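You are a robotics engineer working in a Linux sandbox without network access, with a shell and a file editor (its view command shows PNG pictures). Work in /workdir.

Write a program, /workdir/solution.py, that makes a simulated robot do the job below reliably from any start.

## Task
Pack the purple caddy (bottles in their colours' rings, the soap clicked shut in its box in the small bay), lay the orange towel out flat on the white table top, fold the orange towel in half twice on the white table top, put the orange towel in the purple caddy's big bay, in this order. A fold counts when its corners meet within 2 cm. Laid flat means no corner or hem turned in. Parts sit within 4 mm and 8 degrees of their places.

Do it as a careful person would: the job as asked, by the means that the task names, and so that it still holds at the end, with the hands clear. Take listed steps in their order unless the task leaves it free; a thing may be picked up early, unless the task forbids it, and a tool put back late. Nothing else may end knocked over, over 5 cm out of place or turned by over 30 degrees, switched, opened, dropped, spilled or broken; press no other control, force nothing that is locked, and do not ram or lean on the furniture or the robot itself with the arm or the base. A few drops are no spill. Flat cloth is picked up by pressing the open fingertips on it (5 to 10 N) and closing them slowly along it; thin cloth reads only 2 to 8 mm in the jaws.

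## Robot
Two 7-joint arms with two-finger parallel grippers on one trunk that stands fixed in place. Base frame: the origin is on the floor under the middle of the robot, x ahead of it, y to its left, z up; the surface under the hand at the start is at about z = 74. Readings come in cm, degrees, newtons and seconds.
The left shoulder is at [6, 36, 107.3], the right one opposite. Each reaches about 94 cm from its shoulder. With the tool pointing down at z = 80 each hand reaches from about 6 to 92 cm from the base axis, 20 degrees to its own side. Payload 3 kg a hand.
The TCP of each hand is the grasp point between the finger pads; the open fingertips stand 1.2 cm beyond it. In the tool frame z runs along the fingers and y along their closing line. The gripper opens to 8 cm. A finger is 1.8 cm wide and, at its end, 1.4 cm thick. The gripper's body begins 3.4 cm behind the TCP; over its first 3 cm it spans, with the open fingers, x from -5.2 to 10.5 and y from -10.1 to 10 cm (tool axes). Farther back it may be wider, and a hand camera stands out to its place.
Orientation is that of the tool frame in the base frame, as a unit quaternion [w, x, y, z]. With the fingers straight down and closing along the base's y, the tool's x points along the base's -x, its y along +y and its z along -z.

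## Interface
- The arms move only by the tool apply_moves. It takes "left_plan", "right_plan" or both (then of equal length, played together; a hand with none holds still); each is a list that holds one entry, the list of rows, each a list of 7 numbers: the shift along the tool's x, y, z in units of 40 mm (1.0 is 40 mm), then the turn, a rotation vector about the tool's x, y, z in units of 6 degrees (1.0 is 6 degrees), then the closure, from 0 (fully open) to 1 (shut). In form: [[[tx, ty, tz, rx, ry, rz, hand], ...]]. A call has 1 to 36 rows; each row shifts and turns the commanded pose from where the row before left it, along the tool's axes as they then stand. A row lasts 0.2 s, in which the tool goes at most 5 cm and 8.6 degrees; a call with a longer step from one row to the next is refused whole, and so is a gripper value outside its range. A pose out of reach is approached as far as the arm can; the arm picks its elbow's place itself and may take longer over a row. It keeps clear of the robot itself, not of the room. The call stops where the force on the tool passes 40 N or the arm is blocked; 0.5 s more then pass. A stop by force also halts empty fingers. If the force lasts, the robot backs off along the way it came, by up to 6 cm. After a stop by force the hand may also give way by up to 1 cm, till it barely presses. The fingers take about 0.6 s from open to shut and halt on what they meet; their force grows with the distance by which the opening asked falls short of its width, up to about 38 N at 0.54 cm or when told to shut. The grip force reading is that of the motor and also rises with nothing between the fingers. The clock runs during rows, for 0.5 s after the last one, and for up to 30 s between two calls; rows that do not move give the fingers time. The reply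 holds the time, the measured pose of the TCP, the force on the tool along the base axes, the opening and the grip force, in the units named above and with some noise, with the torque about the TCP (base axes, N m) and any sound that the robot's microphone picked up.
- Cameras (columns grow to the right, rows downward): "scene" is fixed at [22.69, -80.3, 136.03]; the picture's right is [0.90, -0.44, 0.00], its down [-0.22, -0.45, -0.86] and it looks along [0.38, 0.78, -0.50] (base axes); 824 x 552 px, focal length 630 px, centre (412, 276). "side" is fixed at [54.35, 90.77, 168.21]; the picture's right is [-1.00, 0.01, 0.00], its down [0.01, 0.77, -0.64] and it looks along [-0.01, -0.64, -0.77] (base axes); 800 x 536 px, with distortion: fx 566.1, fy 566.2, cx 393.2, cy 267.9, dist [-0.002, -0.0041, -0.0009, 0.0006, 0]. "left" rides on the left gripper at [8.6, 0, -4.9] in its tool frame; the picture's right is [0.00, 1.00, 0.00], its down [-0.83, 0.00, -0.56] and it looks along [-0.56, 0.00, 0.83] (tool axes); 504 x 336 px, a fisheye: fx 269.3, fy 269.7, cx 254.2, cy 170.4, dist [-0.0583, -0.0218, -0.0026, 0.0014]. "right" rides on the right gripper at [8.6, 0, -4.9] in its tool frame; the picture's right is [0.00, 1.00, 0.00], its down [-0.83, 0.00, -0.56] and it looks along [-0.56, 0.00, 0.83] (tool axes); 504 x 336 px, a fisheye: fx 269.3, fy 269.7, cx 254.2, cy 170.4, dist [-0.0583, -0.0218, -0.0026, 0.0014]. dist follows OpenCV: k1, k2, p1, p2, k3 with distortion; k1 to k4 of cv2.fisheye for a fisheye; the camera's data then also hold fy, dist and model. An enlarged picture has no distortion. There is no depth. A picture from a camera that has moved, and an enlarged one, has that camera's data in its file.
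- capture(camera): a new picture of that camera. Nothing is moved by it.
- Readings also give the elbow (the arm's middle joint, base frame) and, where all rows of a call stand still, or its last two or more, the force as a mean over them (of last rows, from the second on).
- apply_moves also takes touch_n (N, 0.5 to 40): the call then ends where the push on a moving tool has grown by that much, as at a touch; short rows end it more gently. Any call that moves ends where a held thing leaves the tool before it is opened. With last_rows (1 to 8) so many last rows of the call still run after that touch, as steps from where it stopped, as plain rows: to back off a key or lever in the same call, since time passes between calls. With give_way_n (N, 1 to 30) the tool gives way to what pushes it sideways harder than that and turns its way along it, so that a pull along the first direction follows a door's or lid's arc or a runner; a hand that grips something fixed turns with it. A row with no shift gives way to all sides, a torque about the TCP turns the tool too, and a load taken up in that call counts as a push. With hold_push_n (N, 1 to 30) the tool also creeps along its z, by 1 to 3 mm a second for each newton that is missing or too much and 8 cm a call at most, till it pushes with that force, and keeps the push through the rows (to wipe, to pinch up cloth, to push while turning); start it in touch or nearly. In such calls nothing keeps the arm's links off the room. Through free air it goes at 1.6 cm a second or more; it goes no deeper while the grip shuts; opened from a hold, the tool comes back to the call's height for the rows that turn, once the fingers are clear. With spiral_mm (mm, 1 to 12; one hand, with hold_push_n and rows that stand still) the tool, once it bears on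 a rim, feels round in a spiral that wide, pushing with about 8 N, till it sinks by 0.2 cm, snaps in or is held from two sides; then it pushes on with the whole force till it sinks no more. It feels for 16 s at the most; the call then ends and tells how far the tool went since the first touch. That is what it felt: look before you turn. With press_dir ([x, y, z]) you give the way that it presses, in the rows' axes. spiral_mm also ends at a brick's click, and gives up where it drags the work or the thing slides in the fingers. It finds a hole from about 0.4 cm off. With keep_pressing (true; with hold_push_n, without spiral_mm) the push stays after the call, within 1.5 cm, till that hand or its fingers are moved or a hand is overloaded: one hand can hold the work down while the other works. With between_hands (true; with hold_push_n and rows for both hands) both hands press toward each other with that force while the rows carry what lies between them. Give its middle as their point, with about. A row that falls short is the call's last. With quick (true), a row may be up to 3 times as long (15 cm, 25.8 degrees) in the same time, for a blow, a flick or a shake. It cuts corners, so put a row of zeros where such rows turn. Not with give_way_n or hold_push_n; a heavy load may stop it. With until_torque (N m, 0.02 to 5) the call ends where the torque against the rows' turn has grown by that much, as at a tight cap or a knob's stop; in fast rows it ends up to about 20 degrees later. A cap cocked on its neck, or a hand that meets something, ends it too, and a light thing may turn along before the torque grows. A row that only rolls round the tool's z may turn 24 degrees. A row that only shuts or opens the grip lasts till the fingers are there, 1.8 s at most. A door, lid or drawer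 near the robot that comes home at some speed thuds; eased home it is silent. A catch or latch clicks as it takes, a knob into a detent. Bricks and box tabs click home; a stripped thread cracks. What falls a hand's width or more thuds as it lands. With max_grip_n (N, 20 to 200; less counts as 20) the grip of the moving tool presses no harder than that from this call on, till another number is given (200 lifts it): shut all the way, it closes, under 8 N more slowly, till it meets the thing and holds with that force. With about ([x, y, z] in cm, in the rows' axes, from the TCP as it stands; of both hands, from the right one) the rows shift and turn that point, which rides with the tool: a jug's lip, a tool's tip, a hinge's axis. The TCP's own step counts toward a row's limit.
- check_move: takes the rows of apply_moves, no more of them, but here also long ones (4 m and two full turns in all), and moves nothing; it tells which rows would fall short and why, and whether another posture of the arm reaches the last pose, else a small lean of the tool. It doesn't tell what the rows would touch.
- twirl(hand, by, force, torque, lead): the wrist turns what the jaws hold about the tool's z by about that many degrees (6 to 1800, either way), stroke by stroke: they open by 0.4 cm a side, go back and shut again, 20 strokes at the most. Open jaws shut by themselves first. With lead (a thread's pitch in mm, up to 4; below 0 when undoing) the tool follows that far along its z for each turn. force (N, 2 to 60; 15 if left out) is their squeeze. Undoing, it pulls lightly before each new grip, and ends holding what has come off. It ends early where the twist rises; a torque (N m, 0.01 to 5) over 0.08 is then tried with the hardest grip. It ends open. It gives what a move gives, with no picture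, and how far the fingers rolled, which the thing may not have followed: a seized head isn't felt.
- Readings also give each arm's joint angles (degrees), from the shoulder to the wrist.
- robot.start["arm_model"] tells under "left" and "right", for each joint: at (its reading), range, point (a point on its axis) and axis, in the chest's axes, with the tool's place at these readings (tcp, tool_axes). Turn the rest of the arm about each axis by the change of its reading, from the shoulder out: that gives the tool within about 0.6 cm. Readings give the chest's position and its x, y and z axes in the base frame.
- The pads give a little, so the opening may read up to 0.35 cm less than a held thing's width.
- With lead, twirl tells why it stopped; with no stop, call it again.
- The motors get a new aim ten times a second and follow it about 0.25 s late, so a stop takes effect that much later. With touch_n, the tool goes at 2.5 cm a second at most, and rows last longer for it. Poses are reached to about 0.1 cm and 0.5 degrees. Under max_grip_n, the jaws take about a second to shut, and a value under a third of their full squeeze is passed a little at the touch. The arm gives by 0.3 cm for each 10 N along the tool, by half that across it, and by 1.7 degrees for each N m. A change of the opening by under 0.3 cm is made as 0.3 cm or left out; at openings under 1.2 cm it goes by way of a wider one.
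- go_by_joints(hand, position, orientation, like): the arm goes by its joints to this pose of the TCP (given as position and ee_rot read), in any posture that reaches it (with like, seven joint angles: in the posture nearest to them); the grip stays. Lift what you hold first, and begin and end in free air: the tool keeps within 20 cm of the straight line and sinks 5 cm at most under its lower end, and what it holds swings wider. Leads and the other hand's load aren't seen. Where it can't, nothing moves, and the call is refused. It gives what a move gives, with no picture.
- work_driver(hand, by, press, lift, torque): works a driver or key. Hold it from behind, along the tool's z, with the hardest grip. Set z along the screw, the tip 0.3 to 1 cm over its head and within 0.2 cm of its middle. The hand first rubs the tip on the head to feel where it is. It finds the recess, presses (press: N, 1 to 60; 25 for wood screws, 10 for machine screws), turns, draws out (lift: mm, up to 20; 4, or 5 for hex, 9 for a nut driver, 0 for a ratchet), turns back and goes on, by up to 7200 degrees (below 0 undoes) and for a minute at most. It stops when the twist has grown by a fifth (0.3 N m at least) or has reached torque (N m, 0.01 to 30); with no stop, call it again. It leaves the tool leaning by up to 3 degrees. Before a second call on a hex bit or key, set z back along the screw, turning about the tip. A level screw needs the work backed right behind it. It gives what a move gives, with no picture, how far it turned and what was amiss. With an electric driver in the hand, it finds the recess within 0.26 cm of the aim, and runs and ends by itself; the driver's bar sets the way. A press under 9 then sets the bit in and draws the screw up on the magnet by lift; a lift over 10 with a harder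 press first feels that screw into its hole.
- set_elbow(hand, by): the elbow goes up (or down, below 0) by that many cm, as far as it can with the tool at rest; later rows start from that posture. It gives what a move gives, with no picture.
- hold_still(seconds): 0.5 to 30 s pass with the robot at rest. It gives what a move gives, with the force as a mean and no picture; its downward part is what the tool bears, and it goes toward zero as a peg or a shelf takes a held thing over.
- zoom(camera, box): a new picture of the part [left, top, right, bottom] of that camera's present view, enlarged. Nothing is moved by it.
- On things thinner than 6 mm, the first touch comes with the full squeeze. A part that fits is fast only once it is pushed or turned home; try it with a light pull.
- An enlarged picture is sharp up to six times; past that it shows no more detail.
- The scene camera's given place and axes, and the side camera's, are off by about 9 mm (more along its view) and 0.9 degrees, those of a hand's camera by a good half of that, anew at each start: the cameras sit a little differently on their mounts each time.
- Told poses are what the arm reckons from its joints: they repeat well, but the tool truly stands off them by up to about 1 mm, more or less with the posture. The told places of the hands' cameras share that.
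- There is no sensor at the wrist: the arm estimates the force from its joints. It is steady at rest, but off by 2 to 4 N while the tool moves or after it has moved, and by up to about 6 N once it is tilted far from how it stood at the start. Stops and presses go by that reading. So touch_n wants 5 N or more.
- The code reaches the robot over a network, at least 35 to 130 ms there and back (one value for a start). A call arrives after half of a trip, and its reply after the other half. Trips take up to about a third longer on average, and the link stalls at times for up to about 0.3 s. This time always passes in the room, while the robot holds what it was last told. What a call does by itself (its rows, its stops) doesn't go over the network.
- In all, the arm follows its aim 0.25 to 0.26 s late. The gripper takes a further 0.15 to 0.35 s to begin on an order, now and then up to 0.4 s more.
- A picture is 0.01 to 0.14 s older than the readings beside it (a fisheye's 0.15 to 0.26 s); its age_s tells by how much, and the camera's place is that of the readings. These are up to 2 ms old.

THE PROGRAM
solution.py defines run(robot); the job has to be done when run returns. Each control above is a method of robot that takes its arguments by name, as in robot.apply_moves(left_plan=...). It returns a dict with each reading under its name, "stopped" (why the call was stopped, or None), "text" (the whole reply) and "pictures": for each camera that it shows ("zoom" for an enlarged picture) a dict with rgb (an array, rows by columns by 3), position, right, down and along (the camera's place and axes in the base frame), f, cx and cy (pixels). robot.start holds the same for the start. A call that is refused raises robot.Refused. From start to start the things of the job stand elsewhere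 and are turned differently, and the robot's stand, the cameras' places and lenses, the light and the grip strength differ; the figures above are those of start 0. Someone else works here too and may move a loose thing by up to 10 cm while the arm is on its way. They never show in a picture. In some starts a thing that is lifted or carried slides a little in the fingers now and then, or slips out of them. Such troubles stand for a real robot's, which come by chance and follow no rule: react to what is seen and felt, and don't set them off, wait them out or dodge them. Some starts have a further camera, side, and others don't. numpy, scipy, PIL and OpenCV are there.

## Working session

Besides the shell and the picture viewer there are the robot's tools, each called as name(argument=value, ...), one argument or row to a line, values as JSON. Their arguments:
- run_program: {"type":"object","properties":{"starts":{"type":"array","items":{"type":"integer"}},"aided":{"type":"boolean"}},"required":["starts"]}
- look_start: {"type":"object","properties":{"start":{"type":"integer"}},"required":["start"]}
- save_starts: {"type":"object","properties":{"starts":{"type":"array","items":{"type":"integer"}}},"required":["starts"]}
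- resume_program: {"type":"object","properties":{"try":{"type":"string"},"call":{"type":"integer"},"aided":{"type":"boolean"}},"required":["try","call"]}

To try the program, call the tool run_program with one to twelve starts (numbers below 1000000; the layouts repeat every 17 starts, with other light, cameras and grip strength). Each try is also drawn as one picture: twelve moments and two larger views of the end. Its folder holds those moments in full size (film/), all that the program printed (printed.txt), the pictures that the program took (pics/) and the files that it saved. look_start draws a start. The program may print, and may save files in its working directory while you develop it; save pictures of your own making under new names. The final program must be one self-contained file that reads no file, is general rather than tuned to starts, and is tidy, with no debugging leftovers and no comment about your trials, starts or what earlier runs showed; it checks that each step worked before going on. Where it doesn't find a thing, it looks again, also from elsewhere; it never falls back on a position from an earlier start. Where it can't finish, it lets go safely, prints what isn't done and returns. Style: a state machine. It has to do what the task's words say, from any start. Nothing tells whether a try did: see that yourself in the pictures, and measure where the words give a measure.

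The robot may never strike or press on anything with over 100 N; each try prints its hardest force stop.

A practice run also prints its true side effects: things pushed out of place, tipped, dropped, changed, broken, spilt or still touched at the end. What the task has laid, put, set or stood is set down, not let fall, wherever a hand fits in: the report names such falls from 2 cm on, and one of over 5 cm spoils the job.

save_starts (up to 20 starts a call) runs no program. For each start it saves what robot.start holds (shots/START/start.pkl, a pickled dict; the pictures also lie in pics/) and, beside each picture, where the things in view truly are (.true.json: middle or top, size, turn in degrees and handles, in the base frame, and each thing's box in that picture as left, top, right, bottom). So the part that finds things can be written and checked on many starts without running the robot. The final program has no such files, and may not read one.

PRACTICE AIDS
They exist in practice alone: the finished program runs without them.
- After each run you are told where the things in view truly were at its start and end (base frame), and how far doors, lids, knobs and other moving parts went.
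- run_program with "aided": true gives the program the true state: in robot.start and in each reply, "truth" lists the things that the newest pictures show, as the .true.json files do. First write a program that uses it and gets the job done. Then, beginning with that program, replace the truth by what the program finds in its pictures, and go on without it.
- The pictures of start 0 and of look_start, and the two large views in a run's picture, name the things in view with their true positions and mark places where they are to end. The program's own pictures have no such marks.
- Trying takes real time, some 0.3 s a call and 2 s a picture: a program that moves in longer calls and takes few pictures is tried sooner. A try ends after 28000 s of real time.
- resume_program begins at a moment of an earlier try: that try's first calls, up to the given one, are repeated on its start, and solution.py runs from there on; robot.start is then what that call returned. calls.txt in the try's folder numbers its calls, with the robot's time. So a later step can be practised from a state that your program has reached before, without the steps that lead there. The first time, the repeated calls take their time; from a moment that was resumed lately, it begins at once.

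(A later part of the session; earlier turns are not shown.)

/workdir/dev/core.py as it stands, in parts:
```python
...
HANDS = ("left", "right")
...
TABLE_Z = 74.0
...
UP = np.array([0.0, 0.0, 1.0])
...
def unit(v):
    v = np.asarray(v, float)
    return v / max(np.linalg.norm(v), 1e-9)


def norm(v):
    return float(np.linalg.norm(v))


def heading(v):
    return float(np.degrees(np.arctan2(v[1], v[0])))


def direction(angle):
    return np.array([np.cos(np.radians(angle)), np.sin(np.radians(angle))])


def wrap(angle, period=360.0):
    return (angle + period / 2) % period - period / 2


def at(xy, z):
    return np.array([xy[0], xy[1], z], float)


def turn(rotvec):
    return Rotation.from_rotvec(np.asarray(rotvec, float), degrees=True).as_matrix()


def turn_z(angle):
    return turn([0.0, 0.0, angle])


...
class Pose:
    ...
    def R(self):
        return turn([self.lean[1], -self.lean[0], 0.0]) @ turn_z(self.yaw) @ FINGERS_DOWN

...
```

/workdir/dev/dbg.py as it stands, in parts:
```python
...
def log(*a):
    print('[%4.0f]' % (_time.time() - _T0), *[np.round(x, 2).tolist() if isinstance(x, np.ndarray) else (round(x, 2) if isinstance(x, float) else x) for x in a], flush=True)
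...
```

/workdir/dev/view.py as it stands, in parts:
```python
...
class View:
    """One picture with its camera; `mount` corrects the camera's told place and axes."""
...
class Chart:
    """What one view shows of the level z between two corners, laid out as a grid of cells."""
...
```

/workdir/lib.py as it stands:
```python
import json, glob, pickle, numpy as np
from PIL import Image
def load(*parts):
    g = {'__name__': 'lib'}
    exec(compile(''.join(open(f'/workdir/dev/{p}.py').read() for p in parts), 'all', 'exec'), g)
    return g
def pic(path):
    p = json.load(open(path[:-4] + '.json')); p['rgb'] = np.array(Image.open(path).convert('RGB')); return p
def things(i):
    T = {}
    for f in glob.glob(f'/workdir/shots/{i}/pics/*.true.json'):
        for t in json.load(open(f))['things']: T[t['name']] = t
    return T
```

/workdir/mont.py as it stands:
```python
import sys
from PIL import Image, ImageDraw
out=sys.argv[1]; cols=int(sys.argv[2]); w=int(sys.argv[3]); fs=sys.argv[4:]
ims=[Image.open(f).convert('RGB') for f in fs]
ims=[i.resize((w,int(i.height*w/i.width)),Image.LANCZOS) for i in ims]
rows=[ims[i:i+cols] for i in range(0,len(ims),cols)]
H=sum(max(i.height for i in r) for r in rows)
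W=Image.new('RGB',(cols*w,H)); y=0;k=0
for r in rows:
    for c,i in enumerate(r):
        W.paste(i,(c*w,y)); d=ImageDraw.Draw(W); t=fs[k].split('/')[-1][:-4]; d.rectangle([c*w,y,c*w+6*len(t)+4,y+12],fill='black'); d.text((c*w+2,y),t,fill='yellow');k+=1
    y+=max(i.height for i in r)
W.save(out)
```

View /workdir/start0/pics/000_scene.png

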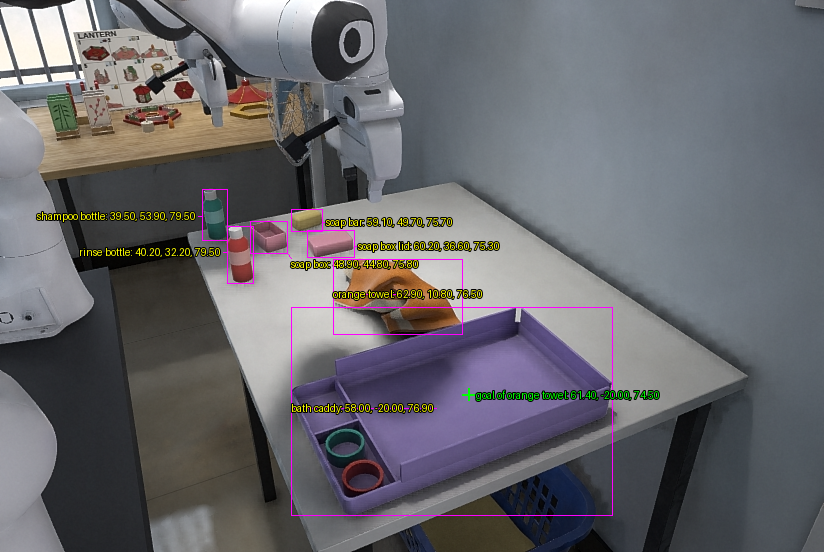

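View /workdir/start0/pics/000_side.png

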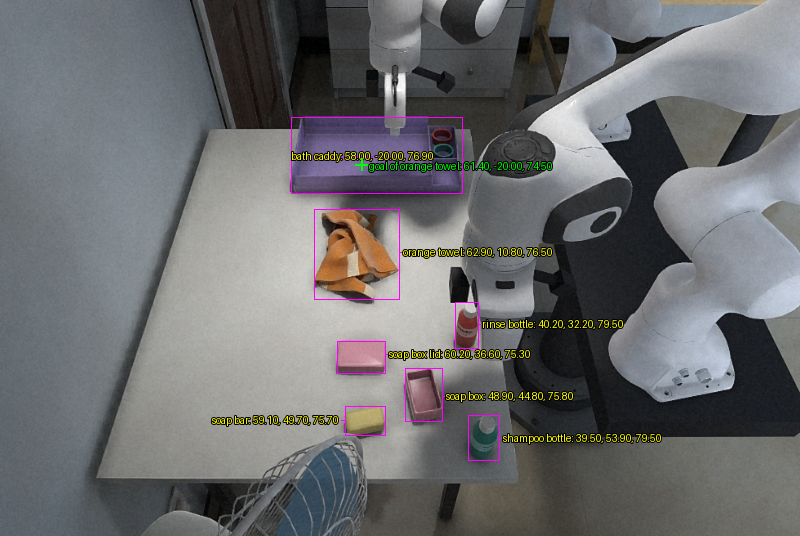

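```bash
cd /workdir && cat > /tmp/a.py <<'E'
import sys; sys.path.insert(0,'/workdir')
from lib import *
g=load('core','view'); globals().update(g)
rec,T=pickle.load(open('runs/023_start3/rec.pkl','rb'))
for h,tag,kind,p,t in rec: print(h,tag,kind,np.round(p['position'],0),np.round(p['along'],2))
tiles=[]
for d in sorted(glob.glob('runs/023_*')):
    rec,T=pickle.load(open(d+'/rec.pkl','rb'))
    C=np.array(T['bath caddy']['centre'][:2])
    for h,tag,kind,p,t in [r for r in rec if r[2]=='full'][:2]:
        ch=Chart(View(p),C+[-45,-35],C+[65,105],cell=0.5)
        im=np.clip(ch.rgb,0,255).astype(np.uint8); im[~ch.seen]//=4; tiles.append(im[::-1,::-1])
cv2.imwrite('/tmp/m.png',np.vstack([np.hstack(tiles[i:i+4]) for i in range(0,12,4)])[...,::-1])
E
python3 /tmp/a.py; python3 - <<'E'
import sys; sys.path.insert(0,'/workdir')
from lib import *
for i in range(17):
    T=things(i); s=pickle.load(open(f'/workdir/shots/{i}/start.pkl','rb'))
    print(i,T['bath caddy']['centre'][:2],'L',s['left_position'],'R',s['right_position'],*[(k[:5]+k[-3:],T[k]['centre'][:2],T[k]['yaw']) for k in ('rinse bottle','shampoo bottle','soap bar','soap box','soap box lid') if k in T])
E
```

```text
left cal0 full [ 61.  17. 111.] [ 0.28 -0.   -0.96]
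left cal1 full [ 66.  24. 101.] [ 0.01 -0.56 -0.83]
left cal2 full [ 72.  18. 109.] [-0.55 -0.1  -0.83]
left cal3 full [ 63.  13. 103.] [ 0.18  0.21 -0.96]
left soap bar full [55. 21. 95.] [ 0.17 -0.54 -0.83]
left soap bar zoom [55. 21. 95.] [ 0.17 -0.54 -0.83]
left rinse bottle full [43. 17. 95.] [ 0.56 -0.   -0.83]
left rinse bottle zoom [43. 17. 95.] [ 0.56 -0.   -0.83]
right cal0 full [ 48. -47.  97.] [ 0.56  0.   -0.83]
right cal0 zoom [ 48. -47.  97.] [ 0.56  0.   -0.83]
right cal1 full [ 57. -62. 105.] [ 0.    0.57 -0.82]
right cal1 zoom [ 57. -62. 105.] [ 0.    0.57 -0.82]
right cal2 full [ 67. -49.  97.] [-0.56  0.1  -0.83]
right cal2 zoom [ 67. -49.  97.] [-0.56  0.1  -0.83]
right cal3 full [ 57. -56.  91.] [ 0.    0.56 -0.83]
right cal3 zoom [ 57. -56.  91.] [ 0.    0.56 -0.83]
right cal4 full [ 50. -35. 105.] [ 0.28 -0.49 -0.83]
right cal4 zoom [ 50. -35. 105.] [ 0.28 -0.49 -0.83]
right cal5 full [ 56. -47. 111.] [ 0.56 -0.   -0.83]
right cal5 zoom [ 56. -47. 111.] [ 0.56 -0.   -0.83]
0 [58.0, -20.0] L [41.58, 46.13, 103.33] R [53.94, -0.32, 103.11] ('rinsetle', [40.2, 32.2], 154.0) ('shamptle', [39.5, 53.9], -143.0) ('soap bar', [59.1, 49.7], 12.0) ('soap box', [48.9, 44.8], 101.0) ('soap lid', [60.2, 36.6], 179.0)
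1 [58.0, -40.0] L [56.57, 20.02, 101.63] R [65.59, -23.22, 102.34] ('rinsetle', [53.7, 26.7], -72.0) ('shamptle', [42.2, 25.0], 119.0) ('soap bar', [78.8, 27.1], 25.0) ('soap box', [63.3, 25.2], 122.0) ('soap lid', [44.3, 13.5], 47.0)
2 [53.0, -35.0] L [52.77, 27.69, 107.11] R [64.38, -16.16, 98.48] ('rinsetle', [31.4, 27.0], 14.0) ('shamptle', [43.6, 25.5], 110.0) ('soap bar', [73.1, 25.6], -133.0) ('soap box', [51.4, 34.9], -12.0) ('soap lid', [62.9, 23.7], -96.0)
3 [73.0, -45.0] L [56.82, 15.63, 99.79] R [55.51, -35.89, 102.29] ('rinsetle', [56.0, 16.6], 175.0) ('shamptle', [54.7, 26.7], -95.0) ('soap bar', [58.6, 8.7], -72.0) ('soap box', [73.4, 23.1], -35.0) ('soap lid', [85.7, 10.8], 31.0)
4 [58.0, -40.0] L [59.41, 19.92, 107.73] R [55.91, -30.72, 99.78] ('rinsetle', [40.2, 13.9], -143.0) ('shamptle', [42.7, 28.8], -7.0) ('soap bar', [49.6, 18.1], 48.0) ('soap box', [52.9, 30.5], -3.0) ('soap lid', [69.7, 23.2], 7.0)
5 [58.0, -40.0] L [64.59, 26.56, 108.41] R [51.98, -19.5, 102.16] ('rinsetle', [38.8, 29.7], -16.0) ('shamptle', [41.7, 6.3], -10.0) ('soap bar', [61.0, 14.1], -91.0) ('soap box', [69.3, 21.7], 90.0) ('soap lid', [51.7, 22.7], 36.0)
6 [68.0, -30.0] L [46.0, 28.11, 105.56] R [59.83, -20.33, 109.3] ('rinsetle', [52.7, 39.6], -130.0) ('shamptle', [75.3, 25.9], 147.0) ('soap bar', [82.2, 33.5], -1.0) ('soap box', [67.6, 23.7], -76.0) ('soap lid', [58.0, 23.7], -180.0)
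7 [63.0, -25.0] L [50.43, 34.41, 104.63] R [57.8, -13.58, 100.67] ('rinsetle', [48.1, 41.6], -152.0) ('shamptle', [78.8, 31.9], 22.0) ('soap bar', [45.6, 30.6], 112.0) ('soap box', [57.4, 41.7], 176.0) ('soap lid', [66.5, 29.2], -180.0)
8 [63.0, -35.0] L [54.16, 32.8, 105.39] R [56.19, -14.06, 101.77] ('rinsetle', [74.3, 21.0], -52.0) ('shamptle', [41.7, 23.7], -35.0) ('soap bar', [65.4, 31.4], 62.0) ('soap box', [47.4, 31.8], -178.0) ('soap lid', [59.6, 20.2], 133.0)
9 [58.0, -25.0] L [54.29, 39.19, 106.58] R [51.4, -11.8, 109.37] ('rinsetle', [42.8, 39.5], 130.0) ('shamptle', [62.9, 40.0], -51.0) ('soap bar', [71.9, 38.0], -63.0) ('soap box', [54.0, 41.8], 8.0) ('soap lid', [52.5, 32.4], -173.0)
10 [48.0, -50.0] L [63.95, 16.5, 102.33] R [47.26, -29.5, 99.43] ('rinsetle', [61.0, 9.2], -73.0) ('shamptle', [27.6, 19.6], 165.0) ('soap bar', [48.9, 10.4], -120.0) ('soap box', [36.3, 16.4], 89.0) ('soap lid', [33.1, 4.7], -167.0)
11 [53.0, -35.0] L [51.21, 27.8, 106.56] R [60.31, -28.41, 98.96] ('rinsetle', [39.9, 19.0], -89.0) ('shamptle', [45.6, 28.5], -105.0) ('soap bar', [49.8, 21.3], -28.0) ('soap box', [37.4, 25.1], 1.0) ('soap lid', [66.1, 21.1], -50.0)
12 [63.0, -35.0] L [58.07, 30.32, 105.2] R [53.54, -22.37, 108.54] ('rinsetle', [47.4, 21.9], -108.0) ('shamptle', [45.6, 34.2], -95.0) ('soap bar', [74.1, 29.1], -34.0) ('soap box', [55.0, 32.8], -12.0) ('soap lid', [59.0, 24.0], -169.0)
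13 [58.0, -40.0] L [54.71, 23.51, 105.45] R [57.9, -18.75, 109.34] ('rinsetle', [44.7, 22.3], 45.0) ('shamptle', [40.0, 30.7], -102.0) ('soap bar', [72.9, 17.4], -144.0) ('soap box', [60.3, 29.3], 27.0) ('soap lid', [54.5, 16.1], 132.0)
14 [53.0, -30.0] L [56.63, 34.31, 104.59] R [54.98, -13.23, 99.72] ('rinsetle', [39.4, 26.3], -3.0) ('shamptle', [34.3, 39.0], 176.0) ('soap bar', [66.6, 24.2], 148.0) ('soap box', [44.3, 39.3], 15.0) ('soap lid', [55.6, 29.5], 165.0)
15 [48.0, -40.0] L [62.52, 30.95, 106.77] R [52.62, -18.34, 108.21] ('rinsetle', [29.6, 18.4], -133.0) ('shamptle', [27.6, 28.4], 68.0) ('soap bar', [67.0, 23.4], 162.0) ('soap box', [51.3, 28.7], -12.0) ('soap lid', [57.6, 16.2], -97.0)
16 [53.0, -35.0] L [58.66, 23.97, 107.9] R [60.25, -24.1, 105.2] ('rinsetle', [70.8, 32.1], 55.0) ('shamptle', [33.8, 31.6], 27.0) ('soap bar', [67.2, 22.0], 78.0) ('soap box', [52.9, 22.0], 5.0) ('soap lid', [41.2, 21.2], -60.0)
```

View /tmp/m.png

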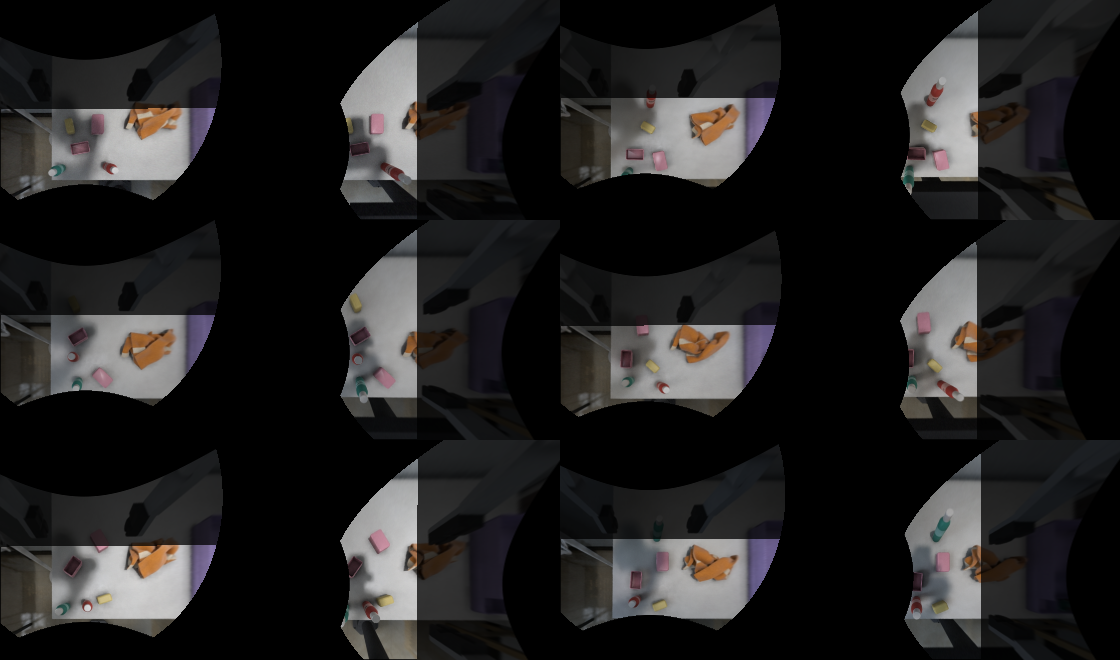

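```bash
cd /workdir && ls runs/004_start0/pics | head -40; python3 mont.py /tmp/m.png 3 504 start0/pics/000_left.png $(ls runs/004_start0/pics/*{left,right}.png | sort | head -11)
```

```text
000_left.json
000_left.png
000_right.json
000_right.png
000_scene.json
000_scene.png
000_side.json
000_side.png
008_left.json
008_left.png
013_left.json
013_left.png
022_left.json
022_left.png
027_left.json
027_left.png
036_left.json
036_left.png
041_left.json
041_left.png
050_left.json
050_left.png
055_left.json
055_left.png
056_left.json
056_left.png
061_left.json
061_left.png
069_left.json
069_left.png
074_left.json
074_left.png
077_scene.json
077_scene.png
```

View /tmp/m.png

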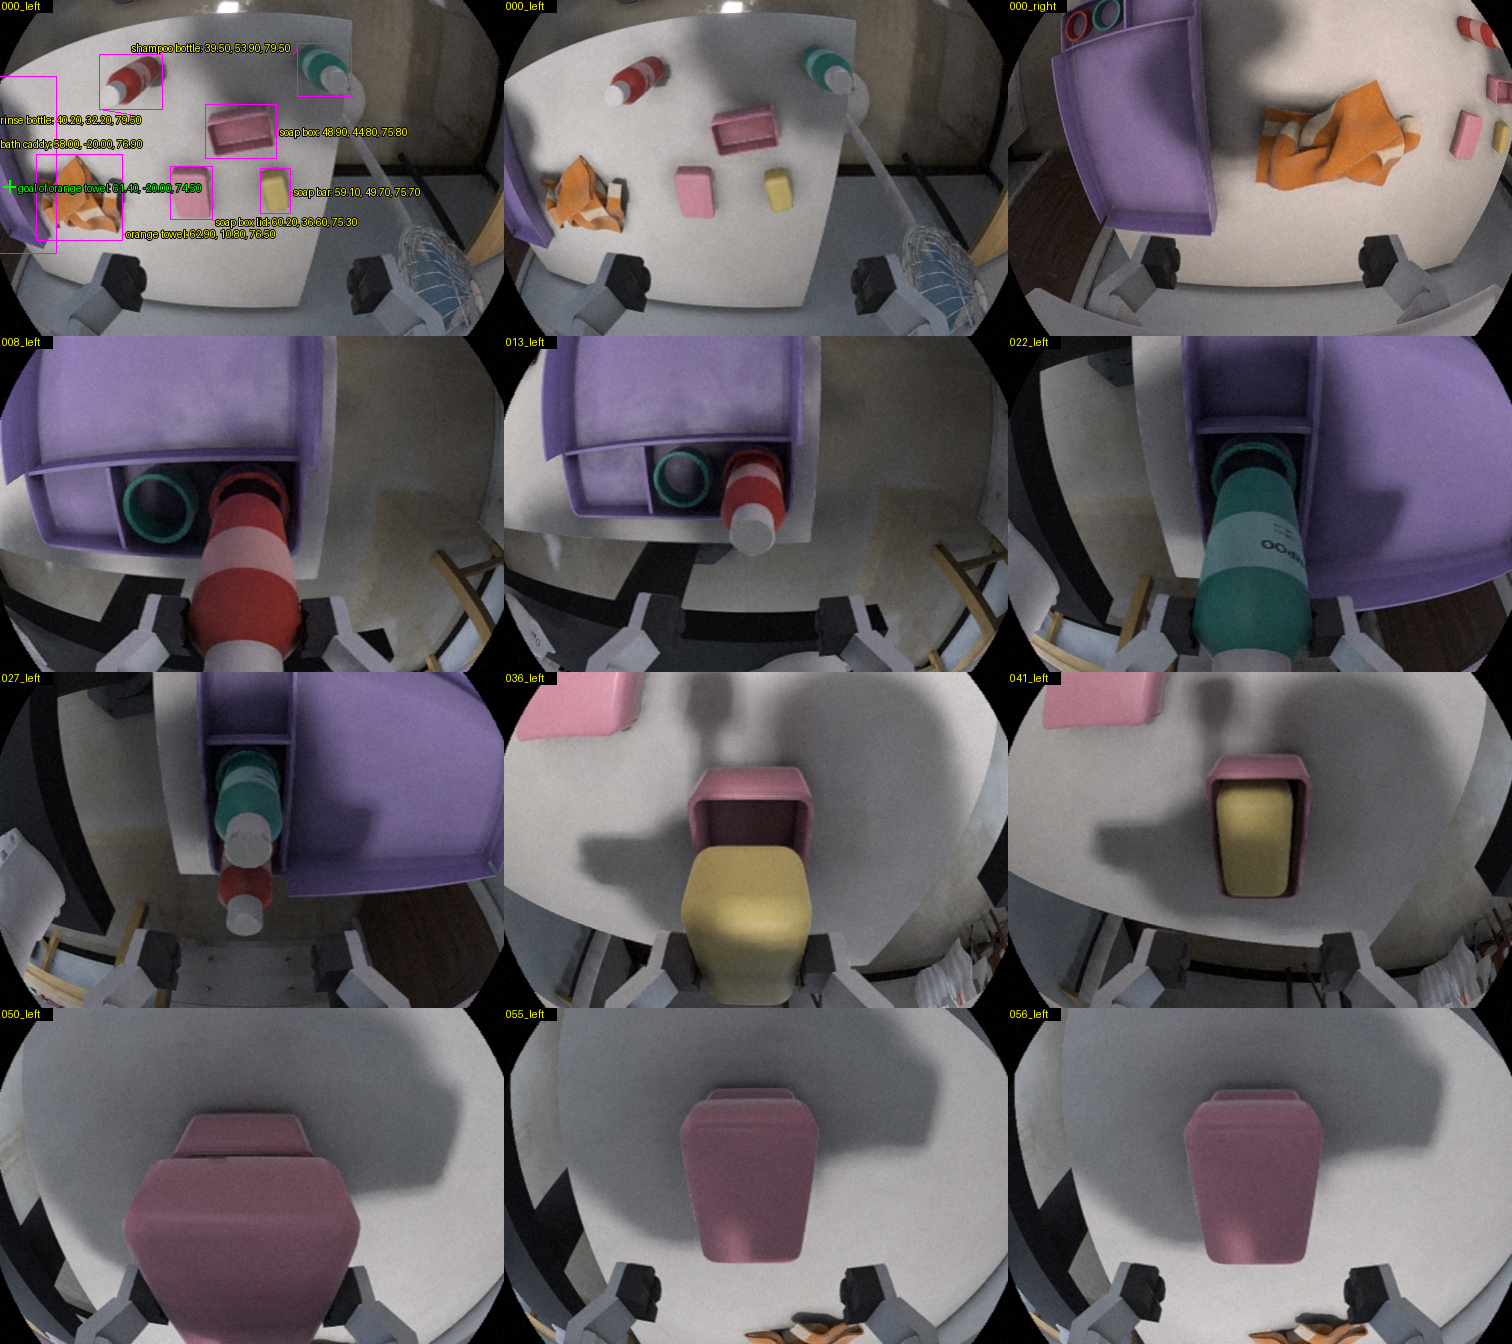

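```bash
cd /workdir && cat > dev/view.py <<'E'


# ---------------------------------------------------------------- pictures

# colour: middle hue, spread of hue, least saturation
COLOURS = {"orange": (27, 11, 0.36), "pink": (333, 23, 0.17), "yellow": (52, 13, 0.22),
           "purple": (257, 25, 0.17), "green": (170, 22, 0.25), "red": (3, 12, 0.38)}


class View:
    """One picture with its camera. `mount` corrects the camera's told place and axes;
    `opening` is that of the fingers which stand in a hand's picture."""

    def __init__(self, picture, mount=np.zeros(6), opening=None):
        self.opening = opening
        self.focal = np.array([picture["f"], picture.get("fy", picture["f"])], float)
        self.centre = np.array([picture["cx"], picture["cy"]], float)
        self.fisheye = np.array(picture["dist"][:4]) if picture.get("model") == "fisheye" else None
        axes = np.array([picture["right"], picture["down"], picture["along"]], float).T
        self.told = np.array(picture["position"], float), Rotation.from_matrix(axes).as_matrix()
        self.remount(mount)
        smooth = cv2.GaussianBlur(picture["rgb"].astype(np.float32), (0, 0), 0.7)
        self.rgb = smooth / self.tint(picture["rgb"]).astype(np.float32)

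    def remount(self, mount):
        self.p = self.told[0] + self.told[1] @ mount[:3]
        self.R = self.told[1] @ turn(mount[3:])

    @staticmethod
    def tint(rgb):
        """The colour cast of the picture's bright greys, which are mostly the table."""
        pixels = cv2.blur(rgb, (5, 5))[::3, ::3].reshape(-1, 3).astype(float)
        top = pixels.max(axis=1)
        grey = pixels[(np.ptp(pixels, axis=1) < 0.22 * top) & (top < 250) & (top > 40)]
        if len(grey) < 50:
            return np.ones(3)
        grey = grey[grey.sum(axis=1) >= np.median(grey.sum(axis=1))]
        return np.median(grey / grey.mean(axis=1, keepdims=True), axis=0)

    def local(self, points):
        return (np.asarray(points, float) - self.p) @ self.R

    def project(self, points):
        """The pixels of these points of the room, and which of them are in sight."""
        local = self.local(points)
        slopes = local[..., :2] / np.maximum(local[..., 2:], 1e-3)
        seen = local[..., 2] > 1.0
        if self.opening is not None:
            between_fingers = (abs(slopes[..., 0]) < (self.opening - 1.2) / 19.0) & (slopes[..., 1] < 0.5)
            seen &= between_fingers | (slopes[..., 1] < 0.28)
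        if self.fisheye is not None:
            radius = np.maximum(np.linalg.norm(slopes, axis=-1, keepdims=True), 1e-9)
            angle = np.arctan(radius)
            slopes = slopes / radius * angle * np.polyval(np.r_[self.fisheye[::-1], 1.0], angle ** 2)
            seen &= angle[..., 0] < 1.0
        pixels = slopes * self.focal + self.centre
        return pixels, seen & ((pixels > 1.0) & (pixels < np.array(self.rgb.shape[1::-1]) - 2.0)).all(axis=-1)


class Chart:
    """What one view shows of a plane, laid out as a grid of cells between two corners."""

    def __init__(self, view, low, high, cell=0.2, origin=UP * TABLE_Z, axes=np.eye(3)):
        self.view, self.low, self.cell, self.origin, self.axes = view, np.array(low, float), cell, origin, axes
        x, y = np.meshgrid(np.arange(low[0], high[0], cell), np.arange(low[1], high[1], cell), indexing="ij")
        self.xy = np.stack([x, y], axis=-1)
        pixels, self.seen = view.project(self.points(self.xy))
        self.seen[[0, -1]] = self.seen[:, [0, -1]] = False
        self.rgb = cv2.remap(view.rgb, pixels.clip(-9.0, 9999.0).astype(np.float32), None, cv2.INTER_LINEAR)
        self.hue, self.saturation, self.brightness = cv2.split(cv2.cvtColor(self.rgb, cv2.COLOR_RGB2HSV))

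    @staticmethod
    def facing(view, centre, radius):
        """The chart round a point, square to the line of sight."""
        back = unit(view.p - centre)
        across = unit(np.cross(view.R[:, 1], back))
        cell = max(norm(view.p - centre) / view.focal[0] / 1.3, radius / 250.0)
        return Chart(view, [-radius] * 2, [radius] * 2, cell, centre, np.array([across, np.cross(back, across), back]))

    def points(self, xy):
        return self.origin + xy @ self.axes[:2]

    def cast(self, points):
        """Where these points of the room show on the chart."""
        eye, rays = self.axes @ (self.view.p - self.origin), (points - self.view.p) @ self.axes.T
        return eye[:2] - rays[..., :2] * eye[2] / np.minimum(rays[..., 2:], -0.1)

    def disc(self, radius):
        size = 2 * max(1, int(round(radius / self.cell))) + 1
        return cv2.getStructuringElement(cv2.MORPH_ELLIPSE, (size, size))

    def grown(self, mask, radius):
        """The mask with its border moved out by radius (or in, below zero)."""
        if radius < 0:
            return ~self.grown(~mask, -radius)
        distance = cv2.distanceTransform((~mask).astype(np.uint8), cv2.DIST_L2, cv2.DIST_MASK_PRECISE)
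        return distance <= max(1.5, radius / self.cell)

    def mask(self, colour, speck=0.2):
        middle, spread, least = COLOURS[colour]
        mask = (abs(wrap(self.hue - middle)) < spread) & (self.saturation > least) & (self.brightness > 15)
        return self.grown(self.grown(mask & self.seen, -speck), speck)

    def parts(self, mask, gap, least):
        """The mask's parts of at least that area, largest first; gaps up to that width are bridged."""
        labels, count = ndimage.label(self.grown(mask, gap / 2))
        areas = np.bincount(labels[mask], minlength=count + 1) * self.cell ** 2
        return [mask & (labels == k) for k in np.argsort(-areas) if k and areas[k] >= least]

    def cells(self, xy):
        index = np.round((np.asarray(xy) - self.low) / self.cell).astype(int)
        return tuple(np.moveaxis(index.clip(0, np.array(self.seen.shape) - 1), -1, 0))

    def border(self, mask):
        contours, _ = cv2.findContours(mask.astype(np.uint8), cv2.RETR_EXTERNAL, cv2.CHAIN_APPROX_NONE)
        return np.concatenate(contours)[:, 0, ::-1] * self.cell + self.low

    def inside(self, xy):
        """The cells within the convex hull of these points of the chart."""
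        corners = np.round((xy - self.low) / self.cell).clip(-3e4, 3e4).astype(np.int32)[:, ::-1]
        mask = np.zeros(self.seen.shape, np.uint8)
        return cv2.fillConvexPoly(mask, cv2.convexHull(np.ascontiguousarray(corners)), 1) > 0


BEARINGS = direction(np.arange(0.0, 360.0, 7.5))


class Outline:
    """A patch of a chart as the planes through the camera that touch it, one for each bearing.
    Bearings where the patch is cut off, or where the body `cover` may hide it, are left out."""

    def __init__(self, chart, mask, cover=None):
        self.view = chart.view
        border = chart.border(mask)
        reach = border @ BEARINGS
        cut = chart.grown(~chart.seen, 0.25 + chart.cell)[chart.cells(border)]
        extent = reach.max(axis=0)
        whole = reach[cut].max(axis=0, initial=-np.inf) < extent - 0.3
        self.whole = whole.mean()
        if cover is not None:
            whole &= (chart.cast(cover) @ BEARINGS).max(axis=0) < extent - 0.3
        bearings = BEARINGS.T[whole]
        tips = border[reach.argmax(axis=0)[whole]] + 0.4 * chart.cell * bearings
        normals = np.cross(chart.points(tips) - self.view.p, bearings @ [[0, 1], [-1, 0]] @ chart.axes[:2])
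        self.normals = normals / np.linalg.norm(normals, axis=1, keepdims=True) @ self.view.R
        self.weight = 20.0 / max(20.0, norm(chart.origin - self.view.p))

    def misfit(self, points):
        """By how much the body with these points passes the outline, weighted for distance."""
        return self.weight * (self.view.local(points) @ self.normals.T).max(axis=0)
E
cat > dev/things.py <<'E'


# ------------------------------------------------------------ rigid things

def solid(*slices):
    """Points round a body given as rounded rectangles: height, from x, to x, half width, corner radius."""
    arcs = direction(np.arange(7.5, 360.0, 15.0)).T
    return np.concatenate([np.column_stack([np.where(arcs[:, 0] > 0, x1 - r, x0 + r) + r * arcs[:, 0],
                                            np.sign(arcs[:, 1]) * (half - r) + r * arcs[:, 1],
                                            np.full(len(arcs), z)]) for z, x0, x1, half, r in slices])


def even(*slices):
    """A solid whose slices lie evenly round its axis: height, half length, half width, corner radius."""
    return solid(*[(z, -length, length, width, r) for z, length, width, r in slices])


def turned(*slices):
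    """A round solid: height, radius."""
    return even(*[(z, r, r, r) for z, r in slices])


@dataclass(frozen=True, eq=False)
class Thing:
    """A rigid thing and how it lies. Its origin is the middle of its foot, its x runs along it."""
    name: str
    colour: str
    body: np.ndarray                 # points round the part that has this colour
    hold: float = 0.0                # the TCP's height over the foot when it is gripped
    cap: np.ndarray = None           # points round a part of another colour
    p: np.ndarray = field(default_factory=lambda: UP * TABLE_Z)
    R: np.ndarray = field(default_factory=lambda: np.eye(3))

    def place(self, points):
        return np.asarray(points, float) @ self.R.T + self.p

    @property
    def points(self):
        return self.place(self.body)

    @property
    def hull(self):
        return self.points if self.cap is None else self.place(np.vstack([self.body, self.cap]))

    @property
    def size(self):
        return np.ptp(self.body, axis=0)

    @property
    def centre(self):
        return self.place(UP * self.size[2] / 2)

    @property
    def yaw(self):
        return heading(self.R[:, 0])

    def standing(self, p, yaw):
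        return replace(self, p=np.array(p, float), R=turn_z(yaw))

    def nudged(self, twist):
        """The thing shifted by twist[:3] and turned about its centre by twist[3:]."""
        spin, centre = turn(twist[3:]), self.centre
        return replace(self, p=centre + twist[:3] + spin @ (self.p - centre), R=spin @ self.R)


BOTTLE_BODY = turned((0.0, 1.8), (0.3, 1.97), (7.75, 1.97), (8.6, 1.6))
BOTTLE_CAP = turned((8.6, 1.3), (11.0, 1.3))
BOTTLES = [Thing(colour + " bottle", colour, BOTTLE_BODY, 8.15, BOTTLE_CAP) for colour in ("red", "green")]
SOAP = Thing("soap", "yellow", even((0.0, 2.55, 1.5, 0.6), (0.66, 3.27, 1.78, 0.86),
                                    (2.87, 3.27, 1.78, 0.86), (3.4, 2.9, 1.2, 0.25)), 3.25)
BOX = Thing("soap box", "pink", even((0.0, 3.94, 2.32, 0.58), (3.6, 4.03, 2.46, 0.64)), 3.0)
LID = Thing("lid", "pink", even((0.0, 4.27, 2.79, 0.68), (2.31, 4.27, 2.79, 0.68), (2.6, 4.12, 2.5, 0.6)), 2.2)
SOAP_SEAT, LID_SEAT = 1.2, 3.2       # heights of the soap and of the shut lid over the box's foot
SHUT_BOX = replace(BOX, body=np.vstack([BOX.body, LID.body + UP * LID_SEAT]), hold=4.5)
CADDY = Thing("caddy", "purple", solid((0.0, -19.71, 19.71, 11.28, 0.72), (3.14, -19.99, 19.99, 11.46, 1.32),
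                                       (5.8, -12.75, 17.06, 11.54, 0.05), (5.8, 19.4, 19.81, 10.37, 0.05)))
RING = turned((0.0, 2.48), (2.35, 2.48))
RING_PLACES = np.array([[-16.38, -1.87, 0.5], [-16.37, -8.02, 0.5]])
SMALL_BAY, BIG_BAY = np.array([-16.4, 6.25, 0.5]), np.array([3.4, 0.0, 0.5])

ON_TABLE = np.diag([1.0, 1.0, 0.0, 0.0, 0.0, 10.0])[:, [0, 1, 5]]      # the ways that a standing thing moves


def outlines(view, thing, reach, hiders=()):
    """The outlines of the patches in the thing's colour within reach of where it should show, nearest first."""
    if not view.project(thing.points)[1].any():
        return []
    distance, radius = norm(view.p - thing.centre), norm(thing.size) / 2
    chart = Chart.facing(view, thing.centre, min(1.25 * radius + reach, 2.5 * distance))
    for other in hiders:
        if view.project(other.hull)[1].any():
            chart.seen &= ~chart.grown(chart.inside(chart.cast(other.hull)), 0.3)
    expected = chart.inside(chart.cast(thing.points))
    chart.seen &= chart.grown(expected, reach)
    gap = 0.4 if thing.cap is None else 4.5
    parts = chart.parts(chart.mask(thing.colour), gap, 0.08 * expected.sum() * chart.cell ** 2)
    parts.sort(key=lambda part: -(part & expected).sum())
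    found = [Outline(chart, part, None if thing.cap is None else thing.place(thing.cap)) for part in parts]
    return [outline for outline in found if len(outline.normals) >= 8]


def robust_fit(misfit, start):
    rough = least_squares(misfit, start, loss="soft_l1", f_scale=0.15, max_nfev=15)
    return least_squares(misfit, rough.x, loss="cauchy", f_scale=0.1, max_nfev=10)


def fitted(thing, seen, ways=ON_TABLE):
    """The thing moved in these ways to where it fits the outlines best, and the mean misfit that is left."""
    def misfit(amounts):
        points = thing.nudged(ways @ amounts).points
        return np.concatenate([outline.misfit(points) for outline in seen] + [0.02 * amounts])
    fit = robust_fit(misfit, np.zeros(ways.shape[1]))
    return thing.nudged(ways @ fit.x), float(np.minimum(abs(fit.fun[:-len(fit.x)]), 0.6).mean())


def fitted_any_way_round(thing, seen):
    turns = (0.0,) if thing.cap is not None else (0.0, 60.0, 120.0)
    return min((fitted(thing.nudged(np.r_[np.zeros(5), angle]), seen) for angle in turns), key=lambda fit: fit[1])


def calibrated(sightings):
    """The mount of one camera and the things' poses, fitted together to the outlines that it took of them."""
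    things = list(sightings)
    views = {outline.view for seen in sightings.values() for outline in seen}

    def moved(values):
        return [thing.nudged(ON_TABLE @ amounts) for thing, amounts in zip(things, values[6:].reshape(-1, 3))]

    def misfit(values):
        for view in views:
            view.remount(values[:6])
        points = [thing.points for thing in moved(values)]
        return np.concatenate([outline.misfit(body) for thing, body in zip(things, points)
                               for outline in sightings[thing]] + [0.2 * values[:6], 0.02 * values[6:]])
    fit = robust_fit(misfit, np.zeros(6 + 3 * len(things)))
    left = misfit(fit.x)[:-len(fit.x)]
    return fit.x[:6], moved(fit.x), float(np.minimum(abs(left), 0.6).mean())
E
cat > /tmp/t1.py <<'E'
import sys,time; sys.path.insert(0,'/workdir')
from lib import *
g=load('core','view','things'); globals().update(g)
M=pickle.load(open('/tmp/mounts.pkl','rb'))
N={'rinse bottle':BOTTLES[0],'shampoo bottle':BOTTLES[1],'soap bar':SOAP,'soap box':BOX,'soap box lid':LID,'bath caddy':CADDY}
np.set_printoptions(precision=2,suppress=True,linewidth=200)
rng=np.random.default_rng(0)
for d in sorted(glob.glob('/workdir/runs/023_*')):
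    rec,T=pickle.load(open(d+'/rec.pkl','rb'))
    true={n:N[n].standing(at(T[n]['centre'],74),T[n]['yaw']+(90 if n=='bath caddy' else 0)) for n in N}
    for hand in HANDS:
        t0=time.time()
        views=[View(p,opening=8) for h,tag,kind,p,t in rec if h==hand and kind=='full' and tag.startswith('cal')]
        names=[n for n in N if (n=='bath caddy')==(hand=='right')]
        guess={n:true[n].nudged(ON_TABLE@rng.normal(size=3)*0.5) for n in names}
        S={guess[n]:[o for v in views for o in outlines(v,guess[n],3.0,[guess[m] for m in names if m!=n and guess[m].colour==guess[n].colour])[:1]] for n in names}
        m,th,e=calibrated(S)
        print(d[-8:],hand,len(views),[len(s) for s in S.values()],m,m-M[(d,hand)],'e %.3f t %.1f'%(e,time.time()-t0))
        print('      ',*[np.r_[(t.p-true[n].p)[:2],wrap(t.yaw-true[n].yaw,180)*(t.cap is None)] for n,t in zip(names,th)])
        if hand=='left':
            for v in views:
                v.remount(np.zeros(6)); s=''
                for n in ('soap box','soap box lid'):
                    o=outlines(v,guess[n],3.0)[:1]
                    if o: s+=' %s whole %.1f box %.3f lid %.3f'%(n[-3:],o[0].whole,*[fitted_any_way_round(k.standing(guess[n].p,0),o)[1] for k in (BOX,LID)])
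                print('        ',s)
E
python3 /tmp/t1.py
```

```text
3_start0 left 4 [4, 3, 3, 4, 4] [ 0.37 -0.15  0.8  -0.77  0.2  -0.21] [ 0.12 -0.14 -0.02 -0.22 -0.08 -0.45] e 0.034 t 0.6
       [-0.06 -0.16  0.  ] [-0.18  0.04  0.  ] [-0.09  0.11  0.54] [-0.09  0.02  0.42] [-0.04  0.17  0.71]
          box whole 1.0 box 0.082 lid 0.036 lid whole 1.0 box 0.107 lid 0.042
          box whole 0.7 box 0.062 lid 0.040 lid whole 1.0 box 0.080 lid 0.065
          box whole 1.0 box 0.070 lid 0.052 lid whole 0.4 box 0.042 lid 0.011
          box whole 1.0 box 0.095 lid 0.047 lid whole 1.0 box 0.126 lid 0.064
3_start0 right 6 [6] [-0.25  0.8  -0.92  0.56 -0.19 -0.23] [ 0.07 -0.06  0.04 -0.16 -0.07 -0.11] e 0.024 t 0.7
       [ 0.07 -0.02  0.19]
_start10 left 4 [3, 4, 4, 4, 4] [-0.21  0.31  0.13 -0.18 -0.28  0.11] [ 0.09  0.06  0.08  0.09 -0.17  0.14] e 0.038 t 0.6
       [ 0.07 -0.01 -0.  ] [ 0.03  0.09 -0.  ] [0.09 0.07 0.31] [ 0.13  0.05 -0.88] [ 0.07  0.06 -0.79]
          box whole 1.0 box 0.018 lid 0.098 lid whole 1.0 box 0.107 lid 0.018
          box whole 0.5 box 0.039 lid 0.072 lid whole 1.0 box 0.064 lid 0.029
          box whole 1.0 box 0.072 lid 0.118 lid whole 1.0 box 0.063 lid 0.025
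          box whole 1.0 box 0.035 lid 0.087 lid whole 0.5 box 0.117 lid 0.030
_start10 right 6 [4] [ 0.4   0.55 -0.63  0.06  0.18  0.35] [ 0.11 -0.25 -0.01 -0.39 -0.16  0.16] e 0.032 t 0.7
       [ 0.03  0.09 -0.18]
_start18 left 4 [4, 4, 2, 4, 4] [-0.29  0.03 -0.08  0.07  0.13 -1.01] [ 0.07 -0.05 -0.13 -0.14  0.04 -0.68] e 0.043 t 0.6
       [-0.14  0.04  0.  ] [-0.17 -0.12  0.  ] [-0.01  0.3   0.65] [-0.01  0.1   0.4 ] [ 0.01 -0.14  0.87]
          box whole 1.0 box 0.026 lid 0.089 lid whole 1.0 box 0.097 lid 0.015
          box whole 1.0 box 0.030 lid 0.091 lid whole 1.0 box 0.087 lid 0.023
          box whole 0.5 box 0.006 lid 0.015 lid whole 1.0 box 0.063 lid 0.018
          box whole 1.0 box 0.023 lid 0.070 lid whole 0.5 box 0.090 lid 0.017
_start18 right 6 [6] [-0.07  0.31 -1.16  0.38  0.09  0.04] [ 0.    0.06 -0.02  0.04  0.06 -0.03] e 0.026 t 0.7
       [ 0.02  0.02 -0.03]
_start21 left 4 [4, 4, 4, 4, 3] [-0.16 -0.25 -0.38 -0.86 -0.48  0.08] [ 0.1  -0.2  -0.08 -0.35 -0.24  0.51] e 0.038 t 0.6
       [-0.25  0.13  0.  ] [-0.08  0.16 -0.  ] [-0.03  0.09 -0.86] [ 0.07 -0.06 -0.72] [-0.04 -0.12 -0.83]
          box whole 1.0 box 0.033 lid 0.108 lid whole 1.0 box 0.074 lid 0.042
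          box whole 0.4 box 0.021 lid 0.019 lid whole 1.0 box 0.070 lid 0.024
          box whole 1.0 box 0.024 lid 0.095
          box whole 1.0 box 0.054 lid 0.099 lid whole 0.5 box 0.088 lid 0.010
_start21 right 6 [6] [0.2  0.63 0.07 0.4  0.36 0.41] [ 0.02 -0.1   0.06 -0.21  0.   -0.02] e 0.029 t 0.7
       [0.12 0.01 0.01]
3_start3 left 4 [4, 3, 4, 4, 3] [-0.03 -0.15  0.56  0.    0.65  0.18] [-0.16 -0.22 -0.08 -0.39  0.27 -0.09] e 0.044 t 0.6
       [-0.18 -0.02 -0.  ] [-0.14  0.06  0.  ] [-0.08 -0.01  0.03] [-0.13  0.03 -0.02] [0.12 0.01 0.17]
          box whole 1.0 box 0.063 lid 0.025 lid whole 1.0 box 0.058 lid 0.033
          box whole 0.6 box 0.036 lid 0.042 lid whole 1.0 box 0.091 lid 0.038
          box whole 0.4 box 0.020 lid 0.022
          box whole 1.0 box 0.073 lid 0.042 lid whole 0.5 box 0.054 lid 0.025
3_start3 right 6 [3] [-0.17 -0.12  0.51 -0.24  0.09 -0.16] [-0.09 -0.3  -0.08 -0.49 -0.06  0.33] e 0.026 t 0.7
       [ 0.31 -0.19 -0.18]
_start41 left 4 [4, 3, 4, 4, 4] [ 0.23 -0.35 -0.31 -0.72  0.38 -0.49] [-0.02 -0.08 -0.12 -0.27  0.12 -0.31] e 0.036 t 0.6
       [-0.18 -0.01 -0.  ] [0.24 0.1  0.  ] [-0.01 -0.15  0.33] [ 0.01 -0.11 -0.33] [ 0.07 -0.03  0.79]
          box whole 1.0 box 0.015 lid 0.106 lid whole 1.0 box 0.059 lid 0.031
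          box whole 0.5 box 0.016 lid 0.012 lid whole 1.0 box 0.061 lid 0.040
          box whole 1.0 box 0.024 lid 0.109 lid whole 0.5 box 0.052 lid 0.014
          box whole 1.0 box 0.036 lid 0.108 lid whole 1.0 box 0.085 lid 0.022
_start41 right 6 [6] [ 0.03  0.49 -0.28  0.14  0.44 -0.75] [ 0.12  0.1  -0.05  0.16 -0.21  0.19] e 0.026 t 0.7
       [-0.05 -0.09 -0.17]
```

```bash
cd /workdir && cat >> dev/things.py <<'E'


def unevenness(view, thing):
    """How much the brightness varies across the thing: a hollow shows more than a smooth top."""
    chart = Chart.facing(view, thing.centre, norm(thing.size))
    face = chart.grown(chart.inside(chart.cast(thing.points)), -0.6) & chart.seen
    shade = np.log(cv2.GaussianBlur(chart.brightness, (0, 0), 0.15 / chart.cell) + 5.0)
    return float(np.hypot(*np.gradient(shade, chart.cell))[face].mean()) if face.any() else 0.0


def table_edge(charts, axis, side, low, high):
    """Where the bright table top ends beyond the rectangle low..high, along one axis, to one side."""
    steps = []
    for chart in charts:
        shade = np.where(chart.seen, np.log(chart.brightness + 5.0), np.nan)
        along = np.moveaxis(chart.xy[..., 1 - axis], axis, 0)[0]
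        shade = np.moveaxis(shade, axis, 0)[::side, (along > low[1 - axis]) & (along < high[1 - axis])]
        steps.append(shade[:-4] - shade[4:])
    steps = np.hstack(steps)
    places = np.moveaxis(charts[0].xy[..., axis], axis, 0)[::side, 0][2:-2]
    known = (np.isfinite(steps).sum(axis=1) * charts[0].cell > 15.0) & (side * places > max(side * low[axis], side * high[axis]))
    if not known.any():
        return side * max(side * low[axis], side * high[axis])
    places, drop = places[known], np.nanmedian(steps[known], axis=1)
    edges = np.flatnonzero((drop > 0.2) & (drop >= ndimage.maximum_filter1d(drop, 7)))
    return float(places[edges[0]] if len(edges) else places[-1])
E
cat > /tmp/t2.py <<'E'
import sys,time; sys.path.insert(0,'/workdir')
from lib import *
g=load('core','view','things'); globals().update(g)
N={'rinse bottle':BOTTLES[0],'shampoo bottle':BOTTLES[1],'soap bar':SOAP,'soap box':BOX,'soap box lid':LID,'bath caddy':CADDY}
np.set_printoptions(precision=2,suppress=True,linewidth=200)
for i in range(17):
    T=things(i); s=pickle.load(open(f'/workdir/shots/{i}/start.pkl','rb'))
    if any(n not in T for n in N): print(i,'missing',[n for n in N if n not in T]); continue
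    true={n:N[n].standing(at(T[n]['centre'],74),T[n]['yaw']+(90 if n=='bath caddy' else 0)) for n in N}
    views=[View(s['pictures'][h],opening=8) for h in HANDS]
    u=[]
    for v in views:
      for n in ('soap box','soap box lid'):
        o=outlines(v,true[n],3.0)[:1]
        if o and o[0].whole>0.9: u.append((n[-3:],round(unevenness(v,fitted(true[n],o)[0]),3)))
    C=true['bath caddy'].p[:2]
    P=np.vstack([t.p[:2] for t in true.values()]+[true['bath caddy'].points[:,:2]]); low,high=P.min(0),P.max(0)
    charts=[Chart(v,low-40,high+40,0.3) for v in views]
    print(i,u,np.array([table_edge(charts,a,sd,low,high)-C[a] for a in (0,1) for sd in (-1,1)]))
E
python3 /tmp/t2.py
```

```text
0 [('box', 0.263), ('lid', 0.124), ('lid', 0.17)] [-25.18  44.42 -16.14  78.66]
1 [('box', 0.342)] [-19.98  45.02 -18.24  78.96]
2 [('box', 0.357), ('lid', 0.107)] [-21.6   44.6  -17.04  78.96]
3 [('box', 0.272), ('lid', 0.165)] [-24.58  32.72 -16.74  78.96]
4 [('lid', 0.071)] [-19.98  45.32 -17.94  78.36]
5 [('box', 0.231), ('box', 0.308)] [-19.98  45.02 -19.44  78.96]
6 [('box', 0.23), ('lid', 0.079), ('box', 0.232), ('lid', 0.152)] [-25.48  45.32 -14.64  78.66]
7 [('box', 0.367), ('lid', 0.097), ('lid', 0.18)] [-23.98  42.32 -16.74  79.26]
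8 [('lid', 0.081), ('lid', 0.172)] [-21.7   44.9  -20.04  78.96]
9 [('box', 0.353), ('lid', 0.081)] [-20.38  44.12 -15.54  78.96]
10 [] [-20.4   44.6  -18.84  79.56]
11 [('lid', 0.113)] [-19.98  44.72 -15.24  78.66]
12 [('box', 0.273), ('lid', 0.082)] [-22.78  45.32 -17.04  78.66]
13 [('box', 0.273), ('lid', 0.056), ('box', 0.406), ('lid', 0.161)] [-19.98  44.72 -16.44  78.66]
14 [('lid', 0.077)] [-19.98  44.42 -17.64  78.36]
15 [('lid', 0.076), ('lid', 0.114)] [-20.4   45.5  -15.84  79.26]
16 [('box', 0.272)] [-19.98  44.42 -16.14  79.26]
```

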